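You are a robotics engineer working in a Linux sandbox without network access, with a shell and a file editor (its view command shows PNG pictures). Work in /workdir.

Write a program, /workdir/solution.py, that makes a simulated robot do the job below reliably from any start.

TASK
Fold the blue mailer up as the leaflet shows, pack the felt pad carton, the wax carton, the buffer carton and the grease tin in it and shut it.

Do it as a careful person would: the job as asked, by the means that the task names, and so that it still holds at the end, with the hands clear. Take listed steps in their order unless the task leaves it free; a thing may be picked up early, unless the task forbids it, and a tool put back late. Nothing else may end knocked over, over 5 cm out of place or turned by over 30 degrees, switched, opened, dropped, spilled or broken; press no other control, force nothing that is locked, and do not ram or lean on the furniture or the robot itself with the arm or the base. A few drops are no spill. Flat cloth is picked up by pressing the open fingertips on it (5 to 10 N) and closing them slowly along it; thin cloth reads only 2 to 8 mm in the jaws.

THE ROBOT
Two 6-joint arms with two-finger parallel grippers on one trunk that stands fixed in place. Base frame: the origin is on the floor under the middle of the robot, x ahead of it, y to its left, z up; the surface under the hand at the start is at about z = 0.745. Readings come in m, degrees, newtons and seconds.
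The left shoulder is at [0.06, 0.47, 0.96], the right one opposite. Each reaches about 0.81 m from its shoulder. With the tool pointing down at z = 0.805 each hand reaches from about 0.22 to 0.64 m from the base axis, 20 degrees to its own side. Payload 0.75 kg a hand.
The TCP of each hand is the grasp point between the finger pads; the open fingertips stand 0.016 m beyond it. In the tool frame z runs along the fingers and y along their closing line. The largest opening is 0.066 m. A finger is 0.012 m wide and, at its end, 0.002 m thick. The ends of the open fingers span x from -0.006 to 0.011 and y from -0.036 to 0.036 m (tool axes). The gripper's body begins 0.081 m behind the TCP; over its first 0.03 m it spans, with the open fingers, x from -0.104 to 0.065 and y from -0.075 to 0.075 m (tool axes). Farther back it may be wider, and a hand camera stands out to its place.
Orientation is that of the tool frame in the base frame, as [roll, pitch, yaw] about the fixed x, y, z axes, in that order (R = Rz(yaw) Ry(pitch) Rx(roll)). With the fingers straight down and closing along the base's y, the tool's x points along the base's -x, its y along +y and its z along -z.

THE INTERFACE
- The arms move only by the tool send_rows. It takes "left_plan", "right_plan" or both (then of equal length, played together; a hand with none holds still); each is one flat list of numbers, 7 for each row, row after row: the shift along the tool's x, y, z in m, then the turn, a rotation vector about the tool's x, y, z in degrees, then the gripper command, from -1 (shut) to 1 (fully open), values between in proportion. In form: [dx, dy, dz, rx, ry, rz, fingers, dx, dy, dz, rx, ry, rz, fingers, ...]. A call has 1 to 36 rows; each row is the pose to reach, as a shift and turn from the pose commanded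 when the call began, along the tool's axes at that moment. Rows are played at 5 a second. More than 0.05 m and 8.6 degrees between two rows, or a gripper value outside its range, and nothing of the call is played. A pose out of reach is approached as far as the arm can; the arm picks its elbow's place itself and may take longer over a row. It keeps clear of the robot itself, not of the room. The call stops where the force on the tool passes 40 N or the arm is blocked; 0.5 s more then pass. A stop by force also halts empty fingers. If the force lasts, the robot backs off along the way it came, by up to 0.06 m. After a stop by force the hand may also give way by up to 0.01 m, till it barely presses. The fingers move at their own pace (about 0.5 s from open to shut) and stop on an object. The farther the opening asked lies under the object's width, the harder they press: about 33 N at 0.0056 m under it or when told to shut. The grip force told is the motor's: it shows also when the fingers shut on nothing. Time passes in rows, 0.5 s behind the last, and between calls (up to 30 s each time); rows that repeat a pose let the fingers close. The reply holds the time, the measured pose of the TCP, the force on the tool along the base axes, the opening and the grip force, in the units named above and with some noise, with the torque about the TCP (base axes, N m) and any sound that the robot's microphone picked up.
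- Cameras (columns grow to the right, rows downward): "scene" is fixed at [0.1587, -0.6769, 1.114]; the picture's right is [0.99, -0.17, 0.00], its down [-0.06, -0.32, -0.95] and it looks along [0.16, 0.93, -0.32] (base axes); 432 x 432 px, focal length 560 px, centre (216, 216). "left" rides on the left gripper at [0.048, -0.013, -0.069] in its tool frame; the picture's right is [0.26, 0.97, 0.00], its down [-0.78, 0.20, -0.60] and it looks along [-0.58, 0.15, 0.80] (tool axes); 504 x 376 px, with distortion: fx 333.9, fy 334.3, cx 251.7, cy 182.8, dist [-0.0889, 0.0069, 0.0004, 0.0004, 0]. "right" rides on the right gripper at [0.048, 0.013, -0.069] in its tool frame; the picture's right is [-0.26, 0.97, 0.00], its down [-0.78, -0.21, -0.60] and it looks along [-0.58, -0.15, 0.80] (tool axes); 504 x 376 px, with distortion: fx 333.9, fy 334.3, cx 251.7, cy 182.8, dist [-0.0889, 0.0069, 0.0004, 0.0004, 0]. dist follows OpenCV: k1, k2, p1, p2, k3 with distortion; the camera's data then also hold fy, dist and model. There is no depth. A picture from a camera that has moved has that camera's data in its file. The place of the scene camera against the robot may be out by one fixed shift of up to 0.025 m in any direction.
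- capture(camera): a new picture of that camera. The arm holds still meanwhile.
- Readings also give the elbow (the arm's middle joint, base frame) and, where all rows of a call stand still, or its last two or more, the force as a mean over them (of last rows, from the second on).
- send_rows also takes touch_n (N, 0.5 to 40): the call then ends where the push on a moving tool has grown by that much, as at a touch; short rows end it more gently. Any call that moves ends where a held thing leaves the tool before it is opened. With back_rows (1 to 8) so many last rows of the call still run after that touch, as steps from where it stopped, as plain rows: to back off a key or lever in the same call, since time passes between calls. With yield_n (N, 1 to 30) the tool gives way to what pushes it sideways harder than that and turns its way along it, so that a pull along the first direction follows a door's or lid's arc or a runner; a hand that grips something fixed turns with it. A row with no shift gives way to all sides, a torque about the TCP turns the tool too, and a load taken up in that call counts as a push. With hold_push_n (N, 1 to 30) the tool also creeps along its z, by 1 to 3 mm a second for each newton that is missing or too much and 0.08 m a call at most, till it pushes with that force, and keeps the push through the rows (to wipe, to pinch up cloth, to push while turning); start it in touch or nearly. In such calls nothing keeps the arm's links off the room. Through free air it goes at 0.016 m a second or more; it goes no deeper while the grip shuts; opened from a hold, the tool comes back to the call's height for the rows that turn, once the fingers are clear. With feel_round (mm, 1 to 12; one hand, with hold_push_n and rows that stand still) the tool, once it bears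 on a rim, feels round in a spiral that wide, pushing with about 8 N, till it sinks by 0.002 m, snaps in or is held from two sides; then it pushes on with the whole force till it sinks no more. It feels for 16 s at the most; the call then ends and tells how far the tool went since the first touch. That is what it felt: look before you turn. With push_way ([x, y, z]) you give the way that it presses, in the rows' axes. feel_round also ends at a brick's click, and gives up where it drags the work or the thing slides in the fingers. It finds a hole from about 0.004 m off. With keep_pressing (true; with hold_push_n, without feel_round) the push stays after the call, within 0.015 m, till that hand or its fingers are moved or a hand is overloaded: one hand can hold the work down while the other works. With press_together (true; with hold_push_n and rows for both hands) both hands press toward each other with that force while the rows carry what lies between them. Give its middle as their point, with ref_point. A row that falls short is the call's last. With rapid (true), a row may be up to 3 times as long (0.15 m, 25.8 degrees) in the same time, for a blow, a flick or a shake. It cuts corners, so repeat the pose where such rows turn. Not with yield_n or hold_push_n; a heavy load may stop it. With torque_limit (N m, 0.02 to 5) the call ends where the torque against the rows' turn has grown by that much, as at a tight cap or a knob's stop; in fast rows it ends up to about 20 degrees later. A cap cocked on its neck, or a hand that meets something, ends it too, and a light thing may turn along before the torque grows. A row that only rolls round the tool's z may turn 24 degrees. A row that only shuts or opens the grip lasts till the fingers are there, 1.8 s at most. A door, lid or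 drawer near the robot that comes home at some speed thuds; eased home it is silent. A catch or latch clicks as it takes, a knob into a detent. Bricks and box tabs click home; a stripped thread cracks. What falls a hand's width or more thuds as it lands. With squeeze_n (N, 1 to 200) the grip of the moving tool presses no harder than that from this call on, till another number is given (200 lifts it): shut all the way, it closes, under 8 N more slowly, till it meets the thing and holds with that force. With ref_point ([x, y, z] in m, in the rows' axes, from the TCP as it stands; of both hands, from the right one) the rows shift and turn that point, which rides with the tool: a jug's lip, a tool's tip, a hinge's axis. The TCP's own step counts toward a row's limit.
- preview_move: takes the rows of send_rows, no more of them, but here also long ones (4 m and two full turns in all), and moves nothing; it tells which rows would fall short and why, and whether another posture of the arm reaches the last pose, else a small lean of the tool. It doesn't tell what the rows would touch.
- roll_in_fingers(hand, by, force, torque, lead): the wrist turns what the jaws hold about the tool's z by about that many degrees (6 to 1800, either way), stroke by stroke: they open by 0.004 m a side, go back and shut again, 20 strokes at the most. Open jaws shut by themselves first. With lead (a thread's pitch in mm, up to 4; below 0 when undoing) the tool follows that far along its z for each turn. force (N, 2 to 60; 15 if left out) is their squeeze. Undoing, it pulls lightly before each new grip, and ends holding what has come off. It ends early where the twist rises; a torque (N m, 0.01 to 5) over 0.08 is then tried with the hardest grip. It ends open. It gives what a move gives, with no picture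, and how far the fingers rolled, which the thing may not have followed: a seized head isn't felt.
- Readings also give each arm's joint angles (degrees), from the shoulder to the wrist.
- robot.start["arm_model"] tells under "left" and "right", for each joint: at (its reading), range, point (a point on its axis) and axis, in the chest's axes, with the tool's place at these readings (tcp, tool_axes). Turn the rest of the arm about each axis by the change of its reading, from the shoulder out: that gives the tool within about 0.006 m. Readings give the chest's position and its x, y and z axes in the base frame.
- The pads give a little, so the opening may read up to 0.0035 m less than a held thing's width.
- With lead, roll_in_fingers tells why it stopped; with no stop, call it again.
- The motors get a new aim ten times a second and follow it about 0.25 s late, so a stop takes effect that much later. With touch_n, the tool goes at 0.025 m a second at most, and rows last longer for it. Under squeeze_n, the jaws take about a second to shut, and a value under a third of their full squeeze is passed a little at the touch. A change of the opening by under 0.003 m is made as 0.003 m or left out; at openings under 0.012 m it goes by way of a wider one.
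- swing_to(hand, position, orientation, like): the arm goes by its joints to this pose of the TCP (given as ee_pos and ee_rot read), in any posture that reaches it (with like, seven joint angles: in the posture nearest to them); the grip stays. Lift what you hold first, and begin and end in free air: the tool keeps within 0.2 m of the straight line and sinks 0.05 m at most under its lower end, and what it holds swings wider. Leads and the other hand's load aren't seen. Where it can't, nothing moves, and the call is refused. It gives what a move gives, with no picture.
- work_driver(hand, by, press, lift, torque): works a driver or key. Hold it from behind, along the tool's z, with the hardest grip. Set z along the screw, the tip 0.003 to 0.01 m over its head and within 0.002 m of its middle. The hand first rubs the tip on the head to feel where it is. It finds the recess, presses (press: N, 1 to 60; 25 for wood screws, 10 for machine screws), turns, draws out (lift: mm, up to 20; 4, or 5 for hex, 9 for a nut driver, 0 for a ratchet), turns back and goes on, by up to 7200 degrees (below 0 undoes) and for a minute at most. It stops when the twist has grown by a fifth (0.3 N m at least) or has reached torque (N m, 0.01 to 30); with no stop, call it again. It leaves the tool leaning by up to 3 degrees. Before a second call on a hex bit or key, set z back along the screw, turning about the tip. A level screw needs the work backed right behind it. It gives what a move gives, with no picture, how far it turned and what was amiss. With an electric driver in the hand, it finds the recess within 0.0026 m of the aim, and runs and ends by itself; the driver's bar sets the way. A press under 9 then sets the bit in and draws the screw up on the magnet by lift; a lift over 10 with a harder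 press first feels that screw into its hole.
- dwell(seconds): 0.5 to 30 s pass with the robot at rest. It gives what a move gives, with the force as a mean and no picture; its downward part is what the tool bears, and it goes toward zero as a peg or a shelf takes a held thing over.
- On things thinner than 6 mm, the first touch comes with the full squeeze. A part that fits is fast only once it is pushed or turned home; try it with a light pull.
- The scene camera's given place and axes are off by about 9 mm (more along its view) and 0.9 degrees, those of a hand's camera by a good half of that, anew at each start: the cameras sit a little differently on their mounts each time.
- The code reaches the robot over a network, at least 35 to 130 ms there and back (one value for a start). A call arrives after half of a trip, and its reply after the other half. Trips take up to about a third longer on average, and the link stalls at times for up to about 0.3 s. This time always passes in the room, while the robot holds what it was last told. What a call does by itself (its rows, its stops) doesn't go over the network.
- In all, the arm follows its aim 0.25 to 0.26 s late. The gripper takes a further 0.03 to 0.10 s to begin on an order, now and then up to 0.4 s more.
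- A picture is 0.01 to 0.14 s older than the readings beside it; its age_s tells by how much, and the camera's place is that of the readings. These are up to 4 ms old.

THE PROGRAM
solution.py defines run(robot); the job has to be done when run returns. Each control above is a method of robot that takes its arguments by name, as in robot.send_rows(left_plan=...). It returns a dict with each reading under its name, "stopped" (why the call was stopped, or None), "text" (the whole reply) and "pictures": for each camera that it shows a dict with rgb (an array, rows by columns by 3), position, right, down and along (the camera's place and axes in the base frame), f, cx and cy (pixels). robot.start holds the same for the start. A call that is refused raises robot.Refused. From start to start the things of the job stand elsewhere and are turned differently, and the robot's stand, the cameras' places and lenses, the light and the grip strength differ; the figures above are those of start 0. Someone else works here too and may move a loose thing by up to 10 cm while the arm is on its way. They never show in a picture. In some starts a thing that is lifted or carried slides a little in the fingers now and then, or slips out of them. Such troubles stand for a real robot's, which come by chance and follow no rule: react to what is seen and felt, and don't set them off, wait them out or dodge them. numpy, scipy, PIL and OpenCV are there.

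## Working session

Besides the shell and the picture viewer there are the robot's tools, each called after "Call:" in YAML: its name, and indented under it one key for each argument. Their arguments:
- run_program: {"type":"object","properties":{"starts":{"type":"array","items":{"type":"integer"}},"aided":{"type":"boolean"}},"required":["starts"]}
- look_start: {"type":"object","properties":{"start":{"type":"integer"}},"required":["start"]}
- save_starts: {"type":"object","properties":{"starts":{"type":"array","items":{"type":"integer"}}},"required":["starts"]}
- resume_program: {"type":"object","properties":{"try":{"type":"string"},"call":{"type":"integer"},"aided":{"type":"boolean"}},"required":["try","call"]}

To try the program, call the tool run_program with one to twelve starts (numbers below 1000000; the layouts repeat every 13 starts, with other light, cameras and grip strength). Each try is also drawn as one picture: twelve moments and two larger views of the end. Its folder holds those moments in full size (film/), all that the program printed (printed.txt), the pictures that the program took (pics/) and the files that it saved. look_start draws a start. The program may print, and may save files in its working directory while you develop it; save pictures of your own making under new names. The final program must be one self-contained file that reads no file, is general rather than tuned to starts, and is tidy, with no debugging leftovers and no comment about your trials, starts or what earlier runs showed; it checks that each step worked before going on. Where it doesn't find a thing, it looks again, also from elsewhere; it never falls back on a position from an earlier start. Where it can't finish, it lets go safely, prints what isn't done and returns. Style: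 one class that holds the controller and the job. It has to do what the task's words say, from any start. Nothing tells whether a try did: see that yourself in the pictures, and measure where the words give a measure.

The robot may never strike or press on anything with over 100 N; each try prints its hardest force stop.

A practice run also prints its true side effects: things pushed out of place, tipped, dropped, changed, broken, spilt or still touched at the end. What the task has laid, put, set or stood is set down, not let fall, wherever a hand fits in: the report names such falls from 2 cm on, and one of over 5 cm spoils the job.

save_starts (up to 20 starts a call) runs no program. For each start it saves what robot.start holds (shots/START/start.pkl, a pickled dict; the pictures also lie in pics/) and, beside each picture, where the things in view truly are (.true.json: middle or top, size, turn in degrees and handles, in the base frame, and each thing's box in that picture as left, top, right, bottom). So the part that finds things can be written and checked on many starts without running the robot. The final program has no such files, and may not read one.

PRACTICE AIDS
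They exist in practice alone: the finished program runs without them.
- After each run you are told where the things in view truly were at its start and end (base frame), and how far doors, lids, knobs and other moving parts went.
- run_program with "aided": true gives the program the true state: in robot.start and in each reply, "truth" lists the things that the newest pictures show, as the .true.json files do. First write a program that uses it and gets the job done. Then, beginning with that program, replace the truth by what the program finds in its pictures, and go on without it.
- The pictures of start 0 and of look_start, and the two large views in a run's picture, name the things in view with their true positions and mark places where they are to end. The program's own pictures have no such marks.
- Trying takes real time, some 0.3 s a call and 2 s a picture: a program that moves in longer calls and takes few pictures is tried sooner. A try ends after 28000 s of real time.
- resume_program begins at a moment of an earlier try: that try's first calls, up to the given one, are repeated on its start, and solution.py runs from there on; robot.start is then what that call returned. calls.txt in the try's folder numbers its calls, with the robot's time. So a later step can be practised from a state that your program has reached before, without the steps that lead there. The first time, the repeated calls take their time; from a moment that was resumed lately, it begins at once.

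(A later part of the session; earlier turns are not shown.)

```bash
cd /workdir; ls; ls s dev; wc -l s/*; cat s/00_head.py s/10_init.py s/20_geometry.py
```

```text
dev
pics
runs
s
shots
solution.py
start0
dev:
base.py
cam.py
ctl.py
devx.py
dry.py
dry2.py
e1.py
e10.py
e11.py
e12.py
e13.py
e14.py
e15.py
e16.py
e17.py
e18.py
e19.py
e2.py
e20.py
e21.py
e22.py
e23.py
e24.py
e25.py
e26.py
e27.py
e28.py
e29.py
e3.py
e4.py
e5.py
e6.py
e7.py
e8.py
e9.py
errfit.py
g1.py
geo.py
kin.py
lay.py
mk.sh
mk2.sh
outline.py
outline2.py
p.sh
sheet.py
srch.py
sysid.py
true4.py

s:
00_head.py
10_init.py
20_geometry.py
30_motion.py
40_plan.py
50_job.py
   55 s/00_head.py
   23 s/10_init.py
  144 s/20_geometry.py
  111 s/30_motion.py
  106 s/40_plan.py
  141 s/50_job.py
  580 total
"""Folds a roll-end mailer, packs four goods in it and shuts it.

Lengths are in mm, angles in degrees, forces in N. The mailer's frame has u toward the lid, v to the left
and z up from the table. A panel's angle is 0 when it lies flat in its parent's plane and 90 when folded.
"""
import re

import cv2
import numpy as np
from scipy.optimize import least_squares
from scipy.sparse.csgraph import dijkstra
from scipy.spatial import cKDTree
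from scipy.spatial.transform import Rotation

HANDS = ("left", "right")
SIDE = {"left": 1, "right": -1}
TABLE = 745.0
CARD = 3.0
OPEN = 66.0

# The arms: shoulder places, joint ranges, and how the joints give under weight, friction and load.
SHOULDER = {"left": np.array([60.0, 470, 960]), "right": np.array([60.0, -470, 960])}
JOINT_RANGE = np.array([[-175, -104, 2, -175, 0, -175], [175, 70, 178, 175, 126, 175]])
STIFFNESS = np.radians([92, 265, 227, 37, 37, 15]) * 1000
FRICTION = np.array([0.22, 0.53, 0.43, 0.2, 0.15, 0.2])
SAG = np.array([0, 0.145, 0.13, 0.75, 0.6, 0]) / 1000
PLATFORM = (172, 840)

# The gripper behind its fingers, as boxes in the tool frame: lowest and highest corner.
HAND_BOXES = np.array([[[-33, -75, -111], [33, 75, -81]], [[-112, -22, -140], [-33, 22, -96]],
                       [[30, -30, -105], [65, 30, -64]], [[-35, -35, -235], [35, 35, -111]]], "f")

# The blank. Each panel: parent, a point of its hinge, its direction away from the hinge, its outline.
EAR = [(63, 100), (124.5, 100), (122.4, 132.2), (108.7, 157.3), (67, 157.3), (63, 155.3)]
PANELS = {
    "base": (None, (0, 0), (0, 0), [(-61.5, -103.4), (61.5, -103.4), (61.5, 103.4), (-61.5, 103.4)]),
    "front wall": ("base", (-61.5, 0), (-1, 0), [(-61.5, 100), (-126.4, 100), (-126.4, 10), (-119.4, 7),
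                   (-116.5, 0), (-119.4, -7), (-126.4, -10), (-126.4, -100), (-61.5, -100)]),
    "back wall": ("base", (61.5, 0), (1, 0), [(61.5, -100), (126.3, -100), (126.3, 100), (61.5, 100)]),
    "lid": ("back wall", (126.3, 0), (1, 0), [(126.3, -92), (246.3, -92), (246.3, 92), (126.3, 92)]),
    "flap": ("lid", (246.3, 0), (1, 0), [(246.3, 87), (285.3, 87), (295.2, 83.7), (302.4, 75.4), (304.5, 65),
             (304.5, -65), (302.4, -75.4), (295.2, -83.7), (285.3, -87), (246.3, -87)])}
for side, sign in SIDE.items():
    for name, parent, hinge, outline in (
            ("front ear", "front wall", 100, [(-u, v) for u, v in EAR]),
            ("back ear", "back wall", 100, EAR),
            ("wing", "lid", 92, [(129.2, 92), (239.5, 92), (219.9, 147.7), (180.1, 147.8), (157.6, 133.3),
                                 (142, 119.1), (133.3, 105.7)]),
            ("outer wall", "base", 103.4, [(-63, 103.4), (63, 103.4), (63, 168.3), (-63, 168.3)]),
            ("wall top", f"{side} outer wall", 168.3, [(-59, 168.3), (59, 168.3), (59, 175), (-59, 175)]),
            ("inner wall", f"{side} wall top", 175, [(-59, 175), (59, 175), (55.9, 238.6), (-55.9, 238.6)])):
        PANELS[f"{side} {name}"] = (parent, (0, sign * hinge), (0, sign), [(u, sign * v) for u, v in outline])


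class MailerPacker:
    def __init__(self, robot):
        self.robot = robot
        self.last = robot.start
        self.random = np.random.default_rng(0)
        self.offset = {hand: np.zeros(6) for hand in HANDS}
        self.shift = {hand: np.zeros(3) for hand in HANDS}
        self.bias = {hand: np.zeros(6) for hand in HANDS}
        self.slack = {hand: np.zeros(6) for hand in HANDS}
        self.force = {hand: np.zeros(3) for hand in HANDS}
        self.opening = {hand: OPEN for hand in HANDS}
        self.sent = {hand: self.read_pose(hand) for hand in HANDS}
        self.joints = {hand: self.read_joints(hand) for hand in HANDS}
        self.place = np.zeros(3)
        self.angles = dict.fromkeys(PANELS, 0.0)
        self.obstacles = {}
        self.carried = None
        self.panel_points = {name: self.fill(panel[3]) for name, panel in PANELS.items()}
        self.hand_points = self.hand_surface()
        leans = [(x, y) for x in range(-60, 61, 10) for y in range(-60, 61, 10) if np.hypot(x, y) <= 61]
        self.turns = np.array([self.lean(np.degrees(np.arctan2(y, x)), np.hypot(x, y), 0)
                               @ self.about(2, np.degrees(np.arctan2(y, x)) + spin)
                               for x, y in leans for spin in range(0, 360, 15)])

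    # ---- geometry ----

    @staticmethod
    def about(axis, angle):
        """Rotation matrices about the x, y or z axis (0, 1, 2)."""
        angle = np.radians(angle)
        i, j = (axis + 1) % 3, (axis + 2) % 3
        turn = np.zeros(np.shape(angle) + (3, 3))
        turn[..., axis, axis] = 1
        turn[..., i, i] = turn[..., j, j] = np.cos(angle)
        turn[..., j, i], turn[..., i, j] = np.sin(angle), -np.sin(angle)
        return turn

    def lean(self, toward, tilt, roll):
        """A tool whose fingers lean from straight down toward a heading; at roll 0 its camera leads."""
        return self.about(2, toward) @ self.about(1, -np.asarray(tilt)) @ self.about(2, roll) * [1, -1, -1]

    def links(self, hand, joints):
        """The TCP, the tool's axes, and the origin and frame of each joint."""
        q = np.moveaxis(joints, -1, 0)
        sign = -SIDE[hand]
        frames = [self.about(2, sign * q[0])]
        for axis, angle in ((1, q[1]), (1, q[2] - 90), (0, sign * q[3]), (1, q[4]), (0, sign * q[5])):
            frames.append(frames[-1] @ self.about(axis, angle))
        elbow = SHOULDER[hand] + frames[1] @ [59.55, 0, 300]
        wrist = elbow + frames[2] @ [300, 0, 0]
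        origins = [SHOULDER[hand], SHOULDER[hand], elbow, wrist, wrist, wrist]
        return wrist + frames[5] @ [200, 0, 0], frames[5] @ self.about(1, 90), origins, frames

    def pose_of(self, hand, joints):
        """Where the tool truly is when the joints read so."""
        position, axes = self.links(hand, joints + self.offset[hand])[:2]
        return position + self.shift[hand], axes

    def joints_for(self, hand, position, axes):
        """The joint readings at which the tool truly has this pose; NaN where it is out of reach."""
        wrist = position - self.shift[hand] - 200 * axes[..., 2] - SHOULDER[hand]
        x, y, z = np.moveaxis(wrist, -1, 0)
        span, upper = np.linalg.norm(wrist, axis=-1), np.hypot(59.55, 300)
        span = np.where(span < upper + 299, span, np.nan)
        waist, rise = np.degrees(np.arctan2(y, x)), np.degrees(np.arctan2(z, np.hypot(x, y)))
        lift = np.degrees(np.arccos(np.clip((upper ** 2 + span ** 2 - 300 ** 2) / (2 * upper * span), -1, 1)))
        drop = np.degrees(np.arccos(np.clip((300 ** 2 + span ** 2 - upper ** 2) / (600 * span), -1, 1)))
        shoulder = np.degrees(np.arctan2(300, 59.55)) - rise - lift
        rest = self.about(1, rise - drop) @ self.about(2, -waist) @ axes @ self.about(1, -90)
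        forearm, pitch, roll = np.degrees([np.arctan2(rest[..., 1, 0], -rest[..., 2, 0]),
                                           np.arccos(np.clip(rest[..., 0, 0], -1, 1)),
                                           np.arctan2(rest[..., 0, 1], rest[..., 0, 2])])
        sign = -SIDE[hand]
        return np.stack([sign * waist, shoulder, drop - rise - shoulder + 90, sign * forearm, pitch, sign * roll],
                        -1) - self.offset[hand]

    def to_base(self, points, place=None):
        """Points of the mailer's frame in the robot's base frame."""
        x, y, heading = self.place if place is None else place
        return np.asarray(points, float) @ self.about(2, heading).T + [x, y, TABLE]

    def to_mailer(self, points):
        return (np.asarray(points, float) - [*self.place[:2], TABLE]) @ self.about(2, self.place[2])

    def fold(self, angles):
        """For each panel, the turn and shift that take it from the flat blank to its folded place."""
        frames = {"base": (np.eye(3), np.zeros(3))}
        for name, (parent, hinge, (du, dv), _) in list(PANELS.items())[1:]:
            own = self.about(0, dv * angles[name]) if dv else self.about(1, -du * angles[name])
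            hinge = np.array([*hinge, CARD / 2])
            turn, shift = frames[parent]
            frames[name] = (turn @ own, turn @ (hinge - own @ hinge) + shift)
        return frames

    def underside(self, name, u, v, angles):
        """The folded place of a point on a panel's underside, and the way in which a push there folds it."""
        turn, shift = self.fold({**self.angles, **angles})[name]
        return turn @ [u, v, 0] + shift, turn[:, 2]

    @staticmethod
    def fill(outline):
        """Points along a panel's outline and over its middle plane."""
        outline = np.array(outline, "f")
        (u0, v0), (u1, v1) = outline.min(0), outline.max(0)
        points = [(u, v) for u in np.arange(u0 + 6, u1, 12) for v in np.arange(v0 + 6, v1, 12)
                  if cv2.pointPolygonTest(outline, (float(u), float(v)), False) > 0]
        for a, b in zip(outline, np.roll(outline, 1, 0)):
            points += list(np.linspace(a, b, int(np.linalg.norm(a - b) / 6) + 1, endpoint=False))
        return np.c_[points, np.full(len(points), CARD / 2)]

    @staticmethod
    def hand_distance(x, y, z, opening):
        """How far points of the tool frame lie from the fingers and from the rest of the gripper."""
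        back = 16 - z
        taper = np.clip(back, 0, 60)
        across = np.abs(y) - np.float32(opening / 2)
        fingers = np.maximum(np.maximum(-back, back - 97), np.maximum(
            0.93 * (np.abs(x - 2) - 6 - 0.367 * taper),
            np.maximum(0.91 * (across - 2 - 0.45 * taper), 0.1 * taper - across)))
        body = np.inf
        for low, high in HAND_BOXES:
            (cx, cy, cz), (hx, hy, hz) = (low + high) / 2, (high - low) / 2
            body = np.minimum(body, np.maximum(np.maximum(np.abs(x - cx) - hx, np.abs(y - cy) - hy),
                                               np.abs(z - cz) - hz))
        return fingers, body

    def hand_surface(self):
        """Points on the gripper's body, and on one finger of the shut gripper, in the tool frame."""
        body = np.vstack([np.stack(np.meshgrid(*[np.linspace(a, b, int((b - a) / 22) + 2) for a, b in box.T]),
                                   -1).reshape(-1, 3) for box in HAND_BOXES])
        finger = [(2 + x * (6 + 0.367 * min(back, 60)), y * (2 + 0.45 * min(back, 60)), 16 - back)
                  for back in range(0, 97, 12) for x in (-1, 0, 1) for y in (0, 1)]
        return body, np.array(finger)

    def hand_cloud(self, position, axes, opening):
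        body, finger = self.hand_points
        finger = finger + [0, opening / 2, 0]
        return np.vstack([body, finger, finger * [1, -1, 1]]) @ axes.T + position

    def surroundings(self, hand, angles=None, touch=()):
        """Points, in the base frame, on all that a hand has to keep clear of, and on what it may touch."""
        other = HANDS[hand == "left"]
        clouds = {**self.obstacles, other: self.hand_cloud(*self.pose_of(other, self.joints[other]), self.opening[other])}
        for name, (turn, shift) in self.fold({**self.angles, **(angles or {})}).items():
            points = self.panel_points[name] @ turn.T + shift
            clouds[name] = self.to_base(points[points[:, 2] > 2 * CARD])
        return (np.vstack([points for name, points in clouds.items() if name not in touch]),
                np.vstack([np.zeros((0, 3))] + [clouds[name] for name in touch if name in clouds]))

    def room(self, hand, joints, opening, clouds):
        """For arm postures: the gap round the fingers, round the rest, and from fingers to what they may touch."""
        position, axes, origins, _ = self.links(hand, joints + self.offset[hand])
        position = position + self.shift[hand]
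        corners = axes @ self.hand_points[0].T + position[:, :, None]
        body = np.minimum(corners[:, 2] - TABLE - CARD,
                          np.maximum(corners[:, 0] - PLATFORM[0], corners[:, 2] - PLATFORM[1])).min(1)
        forearm = origins[3] + np.array([0, 0.2, 0.4, 0.6])[:, None, None] * (origins[2] - origins[3])
        body = np.minimum(body, cKDTree(np.vstack(clouds)).query(forearm)[0].min(0) - 45)
        gaps = []
        for points in clouds:
            points = points[cKDTree(position - 100 * axes[..., 2]).query(points, distance_upper_bound=170)[0] < 170]
            local = [points.astype("f") @ axes[..., k].T.astype("f") - (position * axes[..., k]).sum(1).astype("f")
                     for k in range(3)]
            near, rest = (gap.min(0, initial=99) - CARD / 2 for gap in self.hand_distance(*local, opening))
            gaps.append(near)
            body = np.minimum(body, rest)
        return gaps[0], body, gaps[1]
```

```bash
cd /workdir; cat s/30_motion.py s/40_plan.py s/50_job.py
```

```text
    # ---- moving the arms ----

    @staticmethod
    def other(hand):
        return HANDS[hand == "left"]

    def read_pose(self, hand):
        return (np.array(self.last[f"{hand}_ee_pos"]) * 1000,
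                Rotation.from_euler("xyz", self.last[f"{hand}_ee_rot"], degrees=True).as_matrix())

    def read_joints(self, hand):
        """The joint readings, taken from the tool's pose, which is told more finely."""
        position, axes = self.read_pose(hand)
        return self.joints_for(hand, position + self.shift[hand], axes) + self.offset[hand]

    def fingertip(self, hand, finger=0):
        """Where the end of a finger (-1, 1), or the middle between both, now is in the mailer's frame."""
        position, axes = self.pose_of(hand, self.read_joints(hand))
        return self.to_mailer(position + axes @ [2, finger * self.last[f"{hand}_width"] * 500, 16])

    def aim(self, hand, joints, force):
        """The pose to command so that the soft joints come to these readings while the tool pushes so."""
        position, axes, origins, frames = self.links(hand, joints)
        sign = -SIDE[hand]
        pivots = [frame[:, k] * s for frame, k, s in zip(frames, (2, 1, 1, 0, 1, 0), (sign, 1, 1, sign, 1, sign))]
        masses = ((0.79, origins[1] + frames[1] @ [20, 0, 230]), (0.32, origins[2] + frames[2] @ [105, 0, 0]),
                  (0.41, origins[2] + frames[2] @ [250, 0, 0]), (0.115, origins[3] + frames[4] @ [46, 0, 10]),
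                  (0.6, position + axes @ [-25, 0, -95]))
        weight = [sum(np.cross(centre - origins[j], [0, 0, -9.81 * mass]) @ pivots[j]
                      for mass, centre in masses[max(j - 1, 0):]) for j in range(6)]
        load = (np.cross(pivots, position - np.array(origins)) @ force) / STIFFNESS
        return self.links(hand, joints - SAG * weight + FRICTION * self.slack[hand] + load + self.bias[hand])[:2]

    def play(self, hand, rows, rest=1, **how):
        """Sends rows of joint readings, opening and force to one arm; a stop on the way raises RuntimeError."""
        rows = rows + rows[-1:] * rest
        while rows:
            origin, frame = previous = self.sent[hand]
            plan, batch, turned = [], [], np.zeros(3)
            while rows and len(plan) < 36 and np.linalg.norm(turned) < 85:
                joints, opening, force = rows[0]
                self.slack[hand] = np.clip(self.slack[hand] + (joints - self.joints[hand]) / 0.15, -1, 1)
                self.joints[hand], self.opening[hand], self.force[hand] = rows[0]
                position, axes = self.aim(hand, joints, force)
                turn = Rotation.from_matrix(previous[1].T @ axes).as_rotvec(degrees=True)
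                share = 1 / max(1, np.linalg.norm(position - previous[0]) / 48, np.linalg.norm(turn) / 7.6)
                previous = (previous[0] + share * (position - previous[0]),
                            previous[1] @ Rotation.from_rotvec(share * turn, degrees=True).as_matrix())
                turned = Rotation.from_matrix(frame.T @ previous[1]).as_rotvec(degrees=True)
                plan.append([*(frame.T @ (previous[0] - origin) / 1000), *turned, opening / 33 - 1])
                batch.append(rows[0])
                rows = rows[int(share == 1):]
            self.last = self.robot.send_rows(**{f"{hand}_plan": np.ravel(plan).tolist()}, **how)
            self.sent[hand] = previous
            stopped = self.last["stopped"] or ("out of reach" if "out of reach" in self.last["text"] else None)
            if stopped:
                aims = {each: (self.joints[each], self.opening[each], self.force[each]) for each in HANDS}
                for each in HANDS:
                    self.anchor(each)
                if "left the tool" not in stopped or self.carried:
                    raise RuntimeError(f"the {hand} arm was stopped: {stopped}")
                self.play(self.other(hand), [aims[self.other(hand)]], 0)
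                rows = batch[int(re.search(r"row (\d+)", stopped)[1]) - 1:] + rows

    def anchor(self, hand):
        """Commands a hand to stay where it is, without a push: after a stop its command is not known."""
        self.joints[hand], self.force[hand], self.slack[hand] = self.read_joints(hand), np.zeros(3), np.zeros(6)
        position, axes = self.sent[hand] = self.aim(hand, self.joints[hand], self.force[hand])
        self.last = self.robot.swing_to(
            hand=hand, position=(position / 1000).tolist(), like=np.insert(self.joints[hand], 2, 0).tolist(),
            orientation=Rotation.from_matrix(axes).as_euler("xyz", degrees=True).tolist())

    def grip(self, hand, opening, rest=2, squeeze=200):
        """Moves the fingers only."""
        self.play(hand, [(self.joints[hand], opening, self.force[hand])], rest, squeeze_n=squeeze)

    def follow(self, hand, targets, pace=12, rest=1):
        """Moves the TCP along straight lines through (position, axes, opening, force), at pace mm a row."""
        rows = []
        start = (*self.pose_of(hand, self.joints[hand]), self.opening[hand], self.force[hand])
        for target in targets:
            turn = Rotation.from_matrix(start[1].T @ target[1]).as_rotvec()
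            count = int(max(np.linalg.norm(target[0] - start[0]) / pace, np.degrees(np.linalg.norm(turn)) / 6)) + 1
            for share in np.arange(1, count + 1) / count:
                position, _, opening, force = (a + share * (b - a) for a, b in zip(start, target))
                axes = start[1] @ Rotation.from_rotvec(share * turn).as_matrix()
                rows.append((self.joints_for(hand, position, axes), opening, force))
            start = target
        joints = np.array([self.joints[hand]] + [row[0] for row in rows])
        if not np.abs(np.diff(joints, axis=0)).max() < 60:
            raise RuntimeError(f"the {hand} arm cannot follow its way")
        self.play(hand, rows, rest)

    def nudge(self, hand, by=(0, 0, 0), opening=None, force=None, **how):
        """Shifts the hand along the mailer's axes, and changes its opening or its push."""
        position, axes = self.pose_of(hand, self.joints[hand])
        turn = self.about(2, self.place[2])
        self.follow(hand, [(position + turn @ by, axes, self.opening[hand] if opening is None else opening,
                            self.force[hand] if force is None else turn @ force)], **how)

    def settle(self, hand):
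        """Trims the aim of a hand in free air till it stands where it should."""
        for _ in range(4):
            wanted, found = self.joints[hand], self.read_joints(hand)
            if np.linalg.norm(self.pose_of(hand, wanted)[0] - self.pose_of(hand, found)[0]) < 0.8:
                break
            error = np.where(np.abs(wanted - found) > 0.06, wanted - found, 0)
            self.bias[hand] += 0.7 * error * (np.abs(self.slack[hand]) > 0.5)
            self.slack[hand] = np.where(error != 0, np.sign(error), self.slack[hand])
            self.play(hand, [(wanted, self.opening[hand], self.force[hand])])

    # ---- planning ----

    def stage(self, point, turns, opening=0.0, finger=0, push=None, force=(0, 0, 0), touch=(), angles=None, back=0,
              facing=0.35):
        """One stop on a hand's way: the tool poses to choose from that put a fingertip at a point.

        All is in the mailer's frame. finger is 0 for the middle, or a direction for the finger lying that way.
        With push, the tip's face that looks that way comes to the point. back draws the hand back along its fingers.
        """
        turns = np.reshape(turns, (-1, 3, 3))
        tips, cost = turns @ [2, 0, 16 + back], 0
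        if np.any(finger):
            tips = tips + turns[..., 1] * np.sign(turns[..., 1] @ finger)[:, None] * (opening / 2 + 1)
        if push is not None:
            depth = np.abs(push @ turns[..., :2]) @ [6, 1 if np.any(finger) else opening / 2 + 2]
            tips = tips + depth[:, None] * push
            cost = (np.maximum(facing - turns[..., 2] @ push, 0) / 0.07) ** 2
        heading = self.about(2, self.place[2])
        return dict(position=self.to_base(point - tips), axes=heading @ turns, opening=opening,
                    force=heading @ force, touch=touch, angles=angles, cost=cost)

    def choose(self, hand, stages, onward=False):
        """The cheapest run of tool poses through the stages: clear of things, off the joints' ends, smooth."""
        before, total, trail = self.joints[hand][None], np.zeros(1), []
        for stage in stages:
            joints = self.joints_for(hand, stage["position"], stage["axes"])
            margin = np.minimum(joints - JOINT_RANGE[0] - [0, 0, 0, 0, 6, 0], JOINT_RANGE[1] - joints).min(1)
            kept = np.flatnonzero(margin > 3)
            if not len(kept):
                raise RuntimeError(f"the {hand} arm cannot reach there")
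            joints = joints[kept]
            fingers, body, touched = self.room(hand, joints, stage["opening"],
                                               self.surroundings(hand, stage["angles"], stage["touch"]))
            cost = sum((np.maximum(wanted - gap, 0) / scale) ** 2 for gap, wanted, scale in (
                (fingers, 8, 3), (body, 20, 5), (touched, 0, 2), (margin[kept], 15, 5)))
            cost = cost + np.broadcast_to(stage["cost"], len(margin))[kept]
            steps = joints[:, None] - before[None]
            steps = (steps ** 2).sum(-1)
            steps = total + (steps / 200 + (steps / 1200) ** 3 if trail or onward else np.sqrt(steps) / 100)
            total, before = cost + steps.min(1), joints
            trail.append((kept, steps.argmin(1), np.minimum(fingers + 5, body)))
        index, way, gaps = total.argmin(), [], []
        for stage, (kept, parents, gap) in zip(stages[::-1], trail[::-1]):
            way.insert(0, (stage["position"][kept[index]], stage["axes"][kept[index]], stage["opening"], stage["force"]))
            gaps.insert(0, gap[index])
            index = parents[index]
        self.note(hand, way, gaps, total.min())
        return way

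    def travel(self, hand, target):
        """Takes the hand through free air to a pose, round whatever stands in the way."""
        position, axes, opening = target[:3]
        ends = np.array([self.joints[hand], self.joints_for(hand, position, axes)])
        clouds = self.surroundings(hand)

        def gap(joints):
            fingers, body, _ = self.room(hand, joints, max(opening, self.opening[hand]), clouds)
            tips, tools = self.pose_of(hand, joints)
            height = tips[:, 2] + 16 * tools[:, 2, 2] - opening / 2 * np.abs(tools[:, 2, 1]) - TABLE
            return np.minimum(np.minimum(fingers, body), height)

        def line(a, b):
            return np.linspace(a, b, int(np.abs((b - a) * [2, 2, 1.5, 1, 1, 0.7]).max() / 4) + 2)

        shares = self.random.uniform(-0.1, 1.1, (300, 1))
        nodes = ends[0] + shares * (ends[1] - ends[0]) + self.random.normal(size=(300, 6)) * [15, 15, 15, 20, 20, 30]
        tips, tools = self.pose_of(hand, ends)
        backed = [self.joints_for(hand, tips - out * tools[..., 2] + [0, 0, up], tools)
                  for out, up in ((40, 0), (0, 40), (60, 60), (120, 0), (0, 140))]
        nodes = np.vstack([*backed, nodes - [0, 15, 0, 0, 0, 0]])
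        nodes = nodes[((nodes > JOINT_RANGE[0] + [5, 5, 5, 5, 15, 5]) & (nodes < JOINT_RANGE[1] - 5)).all(1)]
        nodes = np.vstack([ends, nodes[gap(nodes) > 25]])
        lengths = np.linalg.norm((nodes[:, None] - nodes[None]) * [2, 2, 1.5, 1, 1, 0.7], axis=-1) + 5
        allowed, checked = np.minimum(np.r_[gap(ends) - 2, np.full(len(nodes) - 2, 20)], 20), set()
        while True:
            parents = dijkstra(lengths, False, 1, return_predecessors=True)[1]
            route = [0]
            while route[-1] != 1:
                route.append(parents[route[-1]])
            legs = [leg for leg in zip(route, route[1:]) if leg not in checked]
            if not legs or len(checked) > 400:
                break
            for a, b in legs:
                joints = line(nodes[a], nodes[b])
                steps = np.arange(len(joints))
                short = np.minimum(np.minimum(allowed[a] + steps, allowed[b] + steps[::-1]), 20) - gap(joints)
                lengths[a, b] = lengths[b, a] = lengths[a, b] + 100 * max(short.max(), 0)
                checked.add((a, b))
        joints = np.vstack([line(nodes[a], nodes[b])[1:] for a, b in zip(route, route[1:])])
        self.play(hand, [(row, opening, np.zeros(3)) for row in joints[::-1][::2][::-1]])

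    def leaning(self, toward, spread=90, tilts=(0, 61)):
        """The tool turns whose fingers lean within a range of tilts and near a heading."""
        fingers = self.turns[:, :, 2]
        tilt = np.degrees(np.arccos(np.clip(-fingers[:, 2], -1, 1)))
        aside = (np.degrees(np.arctan2(fingers[:, 1], fingers[:, 0])) - toward + 180) % 360 - 180
        return self.turns[(tilt >= tilts[0] - 0.1) & (tilt <= tilts[1] + 0.1) & ((np.abs(aside) <= spread) | (tilt < 1))]

    def forking(self, toward, tilts, sways=(0,), twists=(0,)):
        """The tool turns whose closing line runs toward a heading, tilted along it and swayed about it."""
        return np.array([self.about(2, toward + twist) @ self.about(1, -tilt) @ self.about(0, sway) @ self.lean(0, 0, roll)
                         for twist in twists for tilt in tilts for sway in sways for roll in (90, -90)])

    def note(self, *what):
        pass

    # ---- holding and folding ----

    def hold(self, hand, spots, turns, press=18, opening=OPEN / 2, angles=None):
        """Pins the blank to the table with one hand, at whichever of the spots suits it best."""
        points = np.repeat([[u, v, CARD] for u, v in spots], len(turns), 0)
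        turns = np.tile(turns, (len(spots), 1, 1))
        way = self.choose(hand, [self.stage(points + [0, 0, up], turns, opening, [0, 0, -1.0], back=back, angles=angles)
                                 for up, back in ((30, 50), (8, 0), (0, 0))])
        self.travel(hand, way[0])
        self.follow(hand, way[1:2], pace=20, rest=1)
        self.follow(hand, [(*way[2][:3], np.array([0, 0, -press]))], pace=5, rest=2)

    def release(self, hand, back=60, up=40):
        """Lifts a hand off and draws it back along its fingers."""
        position, axes = self.pose_of(hand, self.joints[hand])
        self.follow(hand, [(position + [0, 0, 8], axes, self.opening[hand], np.zeros(3)),
                           (position + [0, 0, up] - back * axes[:, 2], axes, self.opening[hand], np.zeros(3))], 25, 0)

    def fold_ear(self, hand, side, end):
        """Sweeps an ear in, far past square, so that it stays near square when it springs back."""
        name, sign = f"{side} {end} ear", SIDE[side]
        spot = (93.5 if end == "back" else -93.5, sign * 143)
        start = self.angles[name]
        turns = self.leaning(-90 * sign, 100, (15, 61))
        point, push = self.underside(name, *spot, {name: start - 25})
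        stages = [self.stage(point, turns, push=push, back=back, facing=-0.3) for back in (45, 0)]
        for angle in np.linspace(start, 155, 11):
            point, push = self.underside(name, *spot, {name: angle})
            stages.append(self.stage(point, turns, push=push, force=push * max(angle, 0) / 50, touch=[name],
                                     angles={name: angle}, facing=np.interp(angle, [0, 120], [0, 0.35])))
        way = self.choose(hand, stages)
        self.travel(hand, way[0])
        self.follow(hand, way[1:])
        self.follow(hand, [(*stop[:3], np.zeros(3)) for stop in way[::-1]], pace=20, rest=0)
        self.angles[name] = 80

    def push_panel(self, hand, name, spot, start, end, turns, force=0.0, at=None):
        """Pushes a panel with the shut fingers from one angle to another, and comes back the same way."""
        stages = []
        for angle in np.linspace(start, end, int(abs(end - start) / 15) + 2):
            point, push = self.underside(at or name, *spot, {name: angle})
            if not stages:
                stages.append(self.stage(point, turns, push=push, back=40, facing=0))
            stages.append(self.stage(point, turns, push=push, force=push * force * (angle - start) / (end - start),
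                                     touch=[at or name], angles={name: max(angle, self.angles[name])}, facing=0.1))
        way = self.choose(hand, stages)
        self.travel(hand, way[0])
        self.follow(hand, way[1:])
        self.follow(hand, [(*stop[:3], np.zeros(3)) for stop in way[::-1]], pace=20, rest=0)

    def chain(self, side, outer, bend):
        return {f"{side} outer wall": outer, f"{side} wall top": bend / 2, f"{side} inner wall": bend / 2}

    def lift_chain(self, side, press=5):
        """Catches the inner wall's edge with a fingertip, and curls the side up."""
        hand, sign, name = side, SIDE[side], f"{side} inner wall"
        inward, toward = np.array([0, -sign, 0.0]), -90 * sign
        touch = list(self.chain(side, 0, 0))
        edge = np.array([0, sign * 238.6, 0])
        upright = self.forking(toward, [7])
        stages = [self.stage(edge - 4 * inward + [0, 0, z], upright, OPEN, -inward, inward, facing=-1) for z in (40, 6, -2)]
        for lift in (0, 5, 10, 20, 30, 45, 60, 75, 90, 105, 120, 135):
            outer = np.interp(lift, [0, 45, 135], [0, 7, 42])
            angles = self.chain(side, outer, lift - outer)
            point, push = self.underside(name, 0, sign * np.interp(lift, [30, 75], [238, 222]), angles)
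            turns = self.forking(toward, [np.interp(lift, [30, 135], [7, 45])], (0,) if lift < 45 else range(-20, 21, 10))
            force = np.interp(lift, [0, 30, 60], [press, press, 0]) * inward + push * np.interp(lift, [0, 5, 135], [0, 1.5, 3])
            stages.append(self.stage(point, turns, OPEN, -inward, inward, force, touch, angles, facing=-1))
        way = self.choose(hand, stages)
        self.travel(hand, way[0])
        self.follow(hand, way[1:2], rest=0)
        self.follow(hand, [(*way[2][:3], np.array([0, 0, -2.0]))], pace=4)
        lift = self.pose_of(hand, self.read_joints(hand))[0][2] - way[2][0][2] - 2
        way = [(stop[0] + [0, 0, lift], *stop[1:]) for stop in way[3:]]
        self.follow(hand, [(*way[0][:3], way[0][3] + [0, 0, -1])], pace=3, rest=2)
        self.follow(hand, way[1:])
        self.follow(hand, [(*stop[:3], np.zeros(3)) for stop in way[:4:-1]], pace=20, rest=0)
        self.nudge(hand, -25 * inward + [0, 0, 50], pace=20, rest=0)
        self.angles.update(self.chain(side, 25, 35))

    def roll_chain(self, side):
        """Stands the outer wall up with one finger while the other rolls the inner wall down, then pinches both."""
        hand, sign, name = side, SIDE[side], f"{side} inner wall"
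        inward, toward = np.array([0, -sign, 0.0]), -90 * sign
        touch = [*self.chain(side, 0, 0), f"{side} front ear", f"{side} back ear"]
        stages = []
        for outer, bend, opening in ((0, 8, 0), (2, 22, 0), (6, 36, 0), (13, 46, 0), (22, 54, 10), (33, 62, 30),
                                     (45, 70, 50), (56, 80, OPEN), (72, 84, OPEN), (90, 90, OPEN)):
            angles = self.chain(side, outer, bend)
            point, push = self.underside(name, 0, sign * np.interp(bend, [8, 50], [238, 218]), angles)
            turns = self.forking(toward, [45], range(-30, 31, 10))
            if not stages:
                stages.append(self.stage(point - 15 * inward, turns, 0, inward, back=30))
            stages.append(self.stage(point, turns, opening, inward, None,
                                     push * bend / 40 + inward * max(outer - 56, 0) / 10, touch, angles))
        way = self.choose(hand, stages + self.pinch_stages(side))
        self.travel(hand, way[0])
        self.follow(hand, way[1:], rest=3)

    def fork_stage(self, side, tilt, opening, height, top, inner, press=0):
        """A stop of the fork astride the double wall, with its outer fingertip on the outer wall."""
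        inward = np.array([0, -SIDE[side], 0.0])
        angles = {f"{side} outer wall": 90, f"{side} wall top": top, f"{side} inner wall": inner}
        return self.stage(np.array([0, 0, height]) - 105.5 * inward, self.forking(-90 * SIDE[side], [tilt], range(-30, 31, 10)),
                          opening, -inward, None, [0, 0, -press], [*angles, f"{side} front ear", f"{side} back ear"], angles)

    def pinch_stages(self, side):
        return [self.fork_stage(side, *stop) for stop in ((38, 60, 22, 20, 85), (30, 51, 22, 20, 100), (22, 40, 24, 20, 118),
                (15, 30, 26, 22, 125), (8, 20, 28, 35, 124), (3, 12, 28, 50, 122), (0, 4, 28, 58, 122))]

    def lock_side(self, side):
        """Pushes the inner wall upright with one hand while the other presses the ridge till the tabs click."""
        other, sign, name = self.other(side), SIDE[side], f"{side} inner wall"
        outward = np.array([0, sign, 0.0])
        way = self.choose(side, [self.fork_stage(side, *stop) for stop in (
            (6, 24, 28, 50, 118), (20, 34, 28, 45, 108), (35, 40, 29, 45, 95), (48, 42, 30, 45, 85), (60, 40, 30, 45, 80),
            (60, 40, 28, 55, 75, 18))], True)
        self.follow(side, way[:-1])
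        self.show(side, 'fork')
        self.follow(side, way[-1:], pace=1, rest=2)
        self.show(side, 'seat')
        self.grip(side, 44)
        self.show(side, 'open')
        self.angles.update({f"{side} outer wall": 90, f"{side} wall top": 55, name: 75})
        self.release(other, 20, 40)
        turns, stages = self.leaning(90 * sign, 40, (30, 55)), []
        for top, inner, force in ((55, 58, 0), (55, 75, 1), (58, 88, 3), (62, 100, 4), (66, 108, 6), (68, 112, 8)):
            angles = {f"{side} wall top": top, name: inner}
            point, push = self.underside(name, 0, sign * 228, angles)
            stages.append(self.stage(point, turns, push=push, force=force * push, touch=[name], angles=angles))
        way = self.choose(other, stages)
        self.travel(other, way[0])
        self.follow(other, way[1:], rest=2)
        self.show(other, 'pushed')
        for press in (22, 26, 30):
            self.nudge(side, force=(0, 0, -press), rest=2)
            self.show(side, 'press')
            if "click" in self.last["text"]:
                break
```

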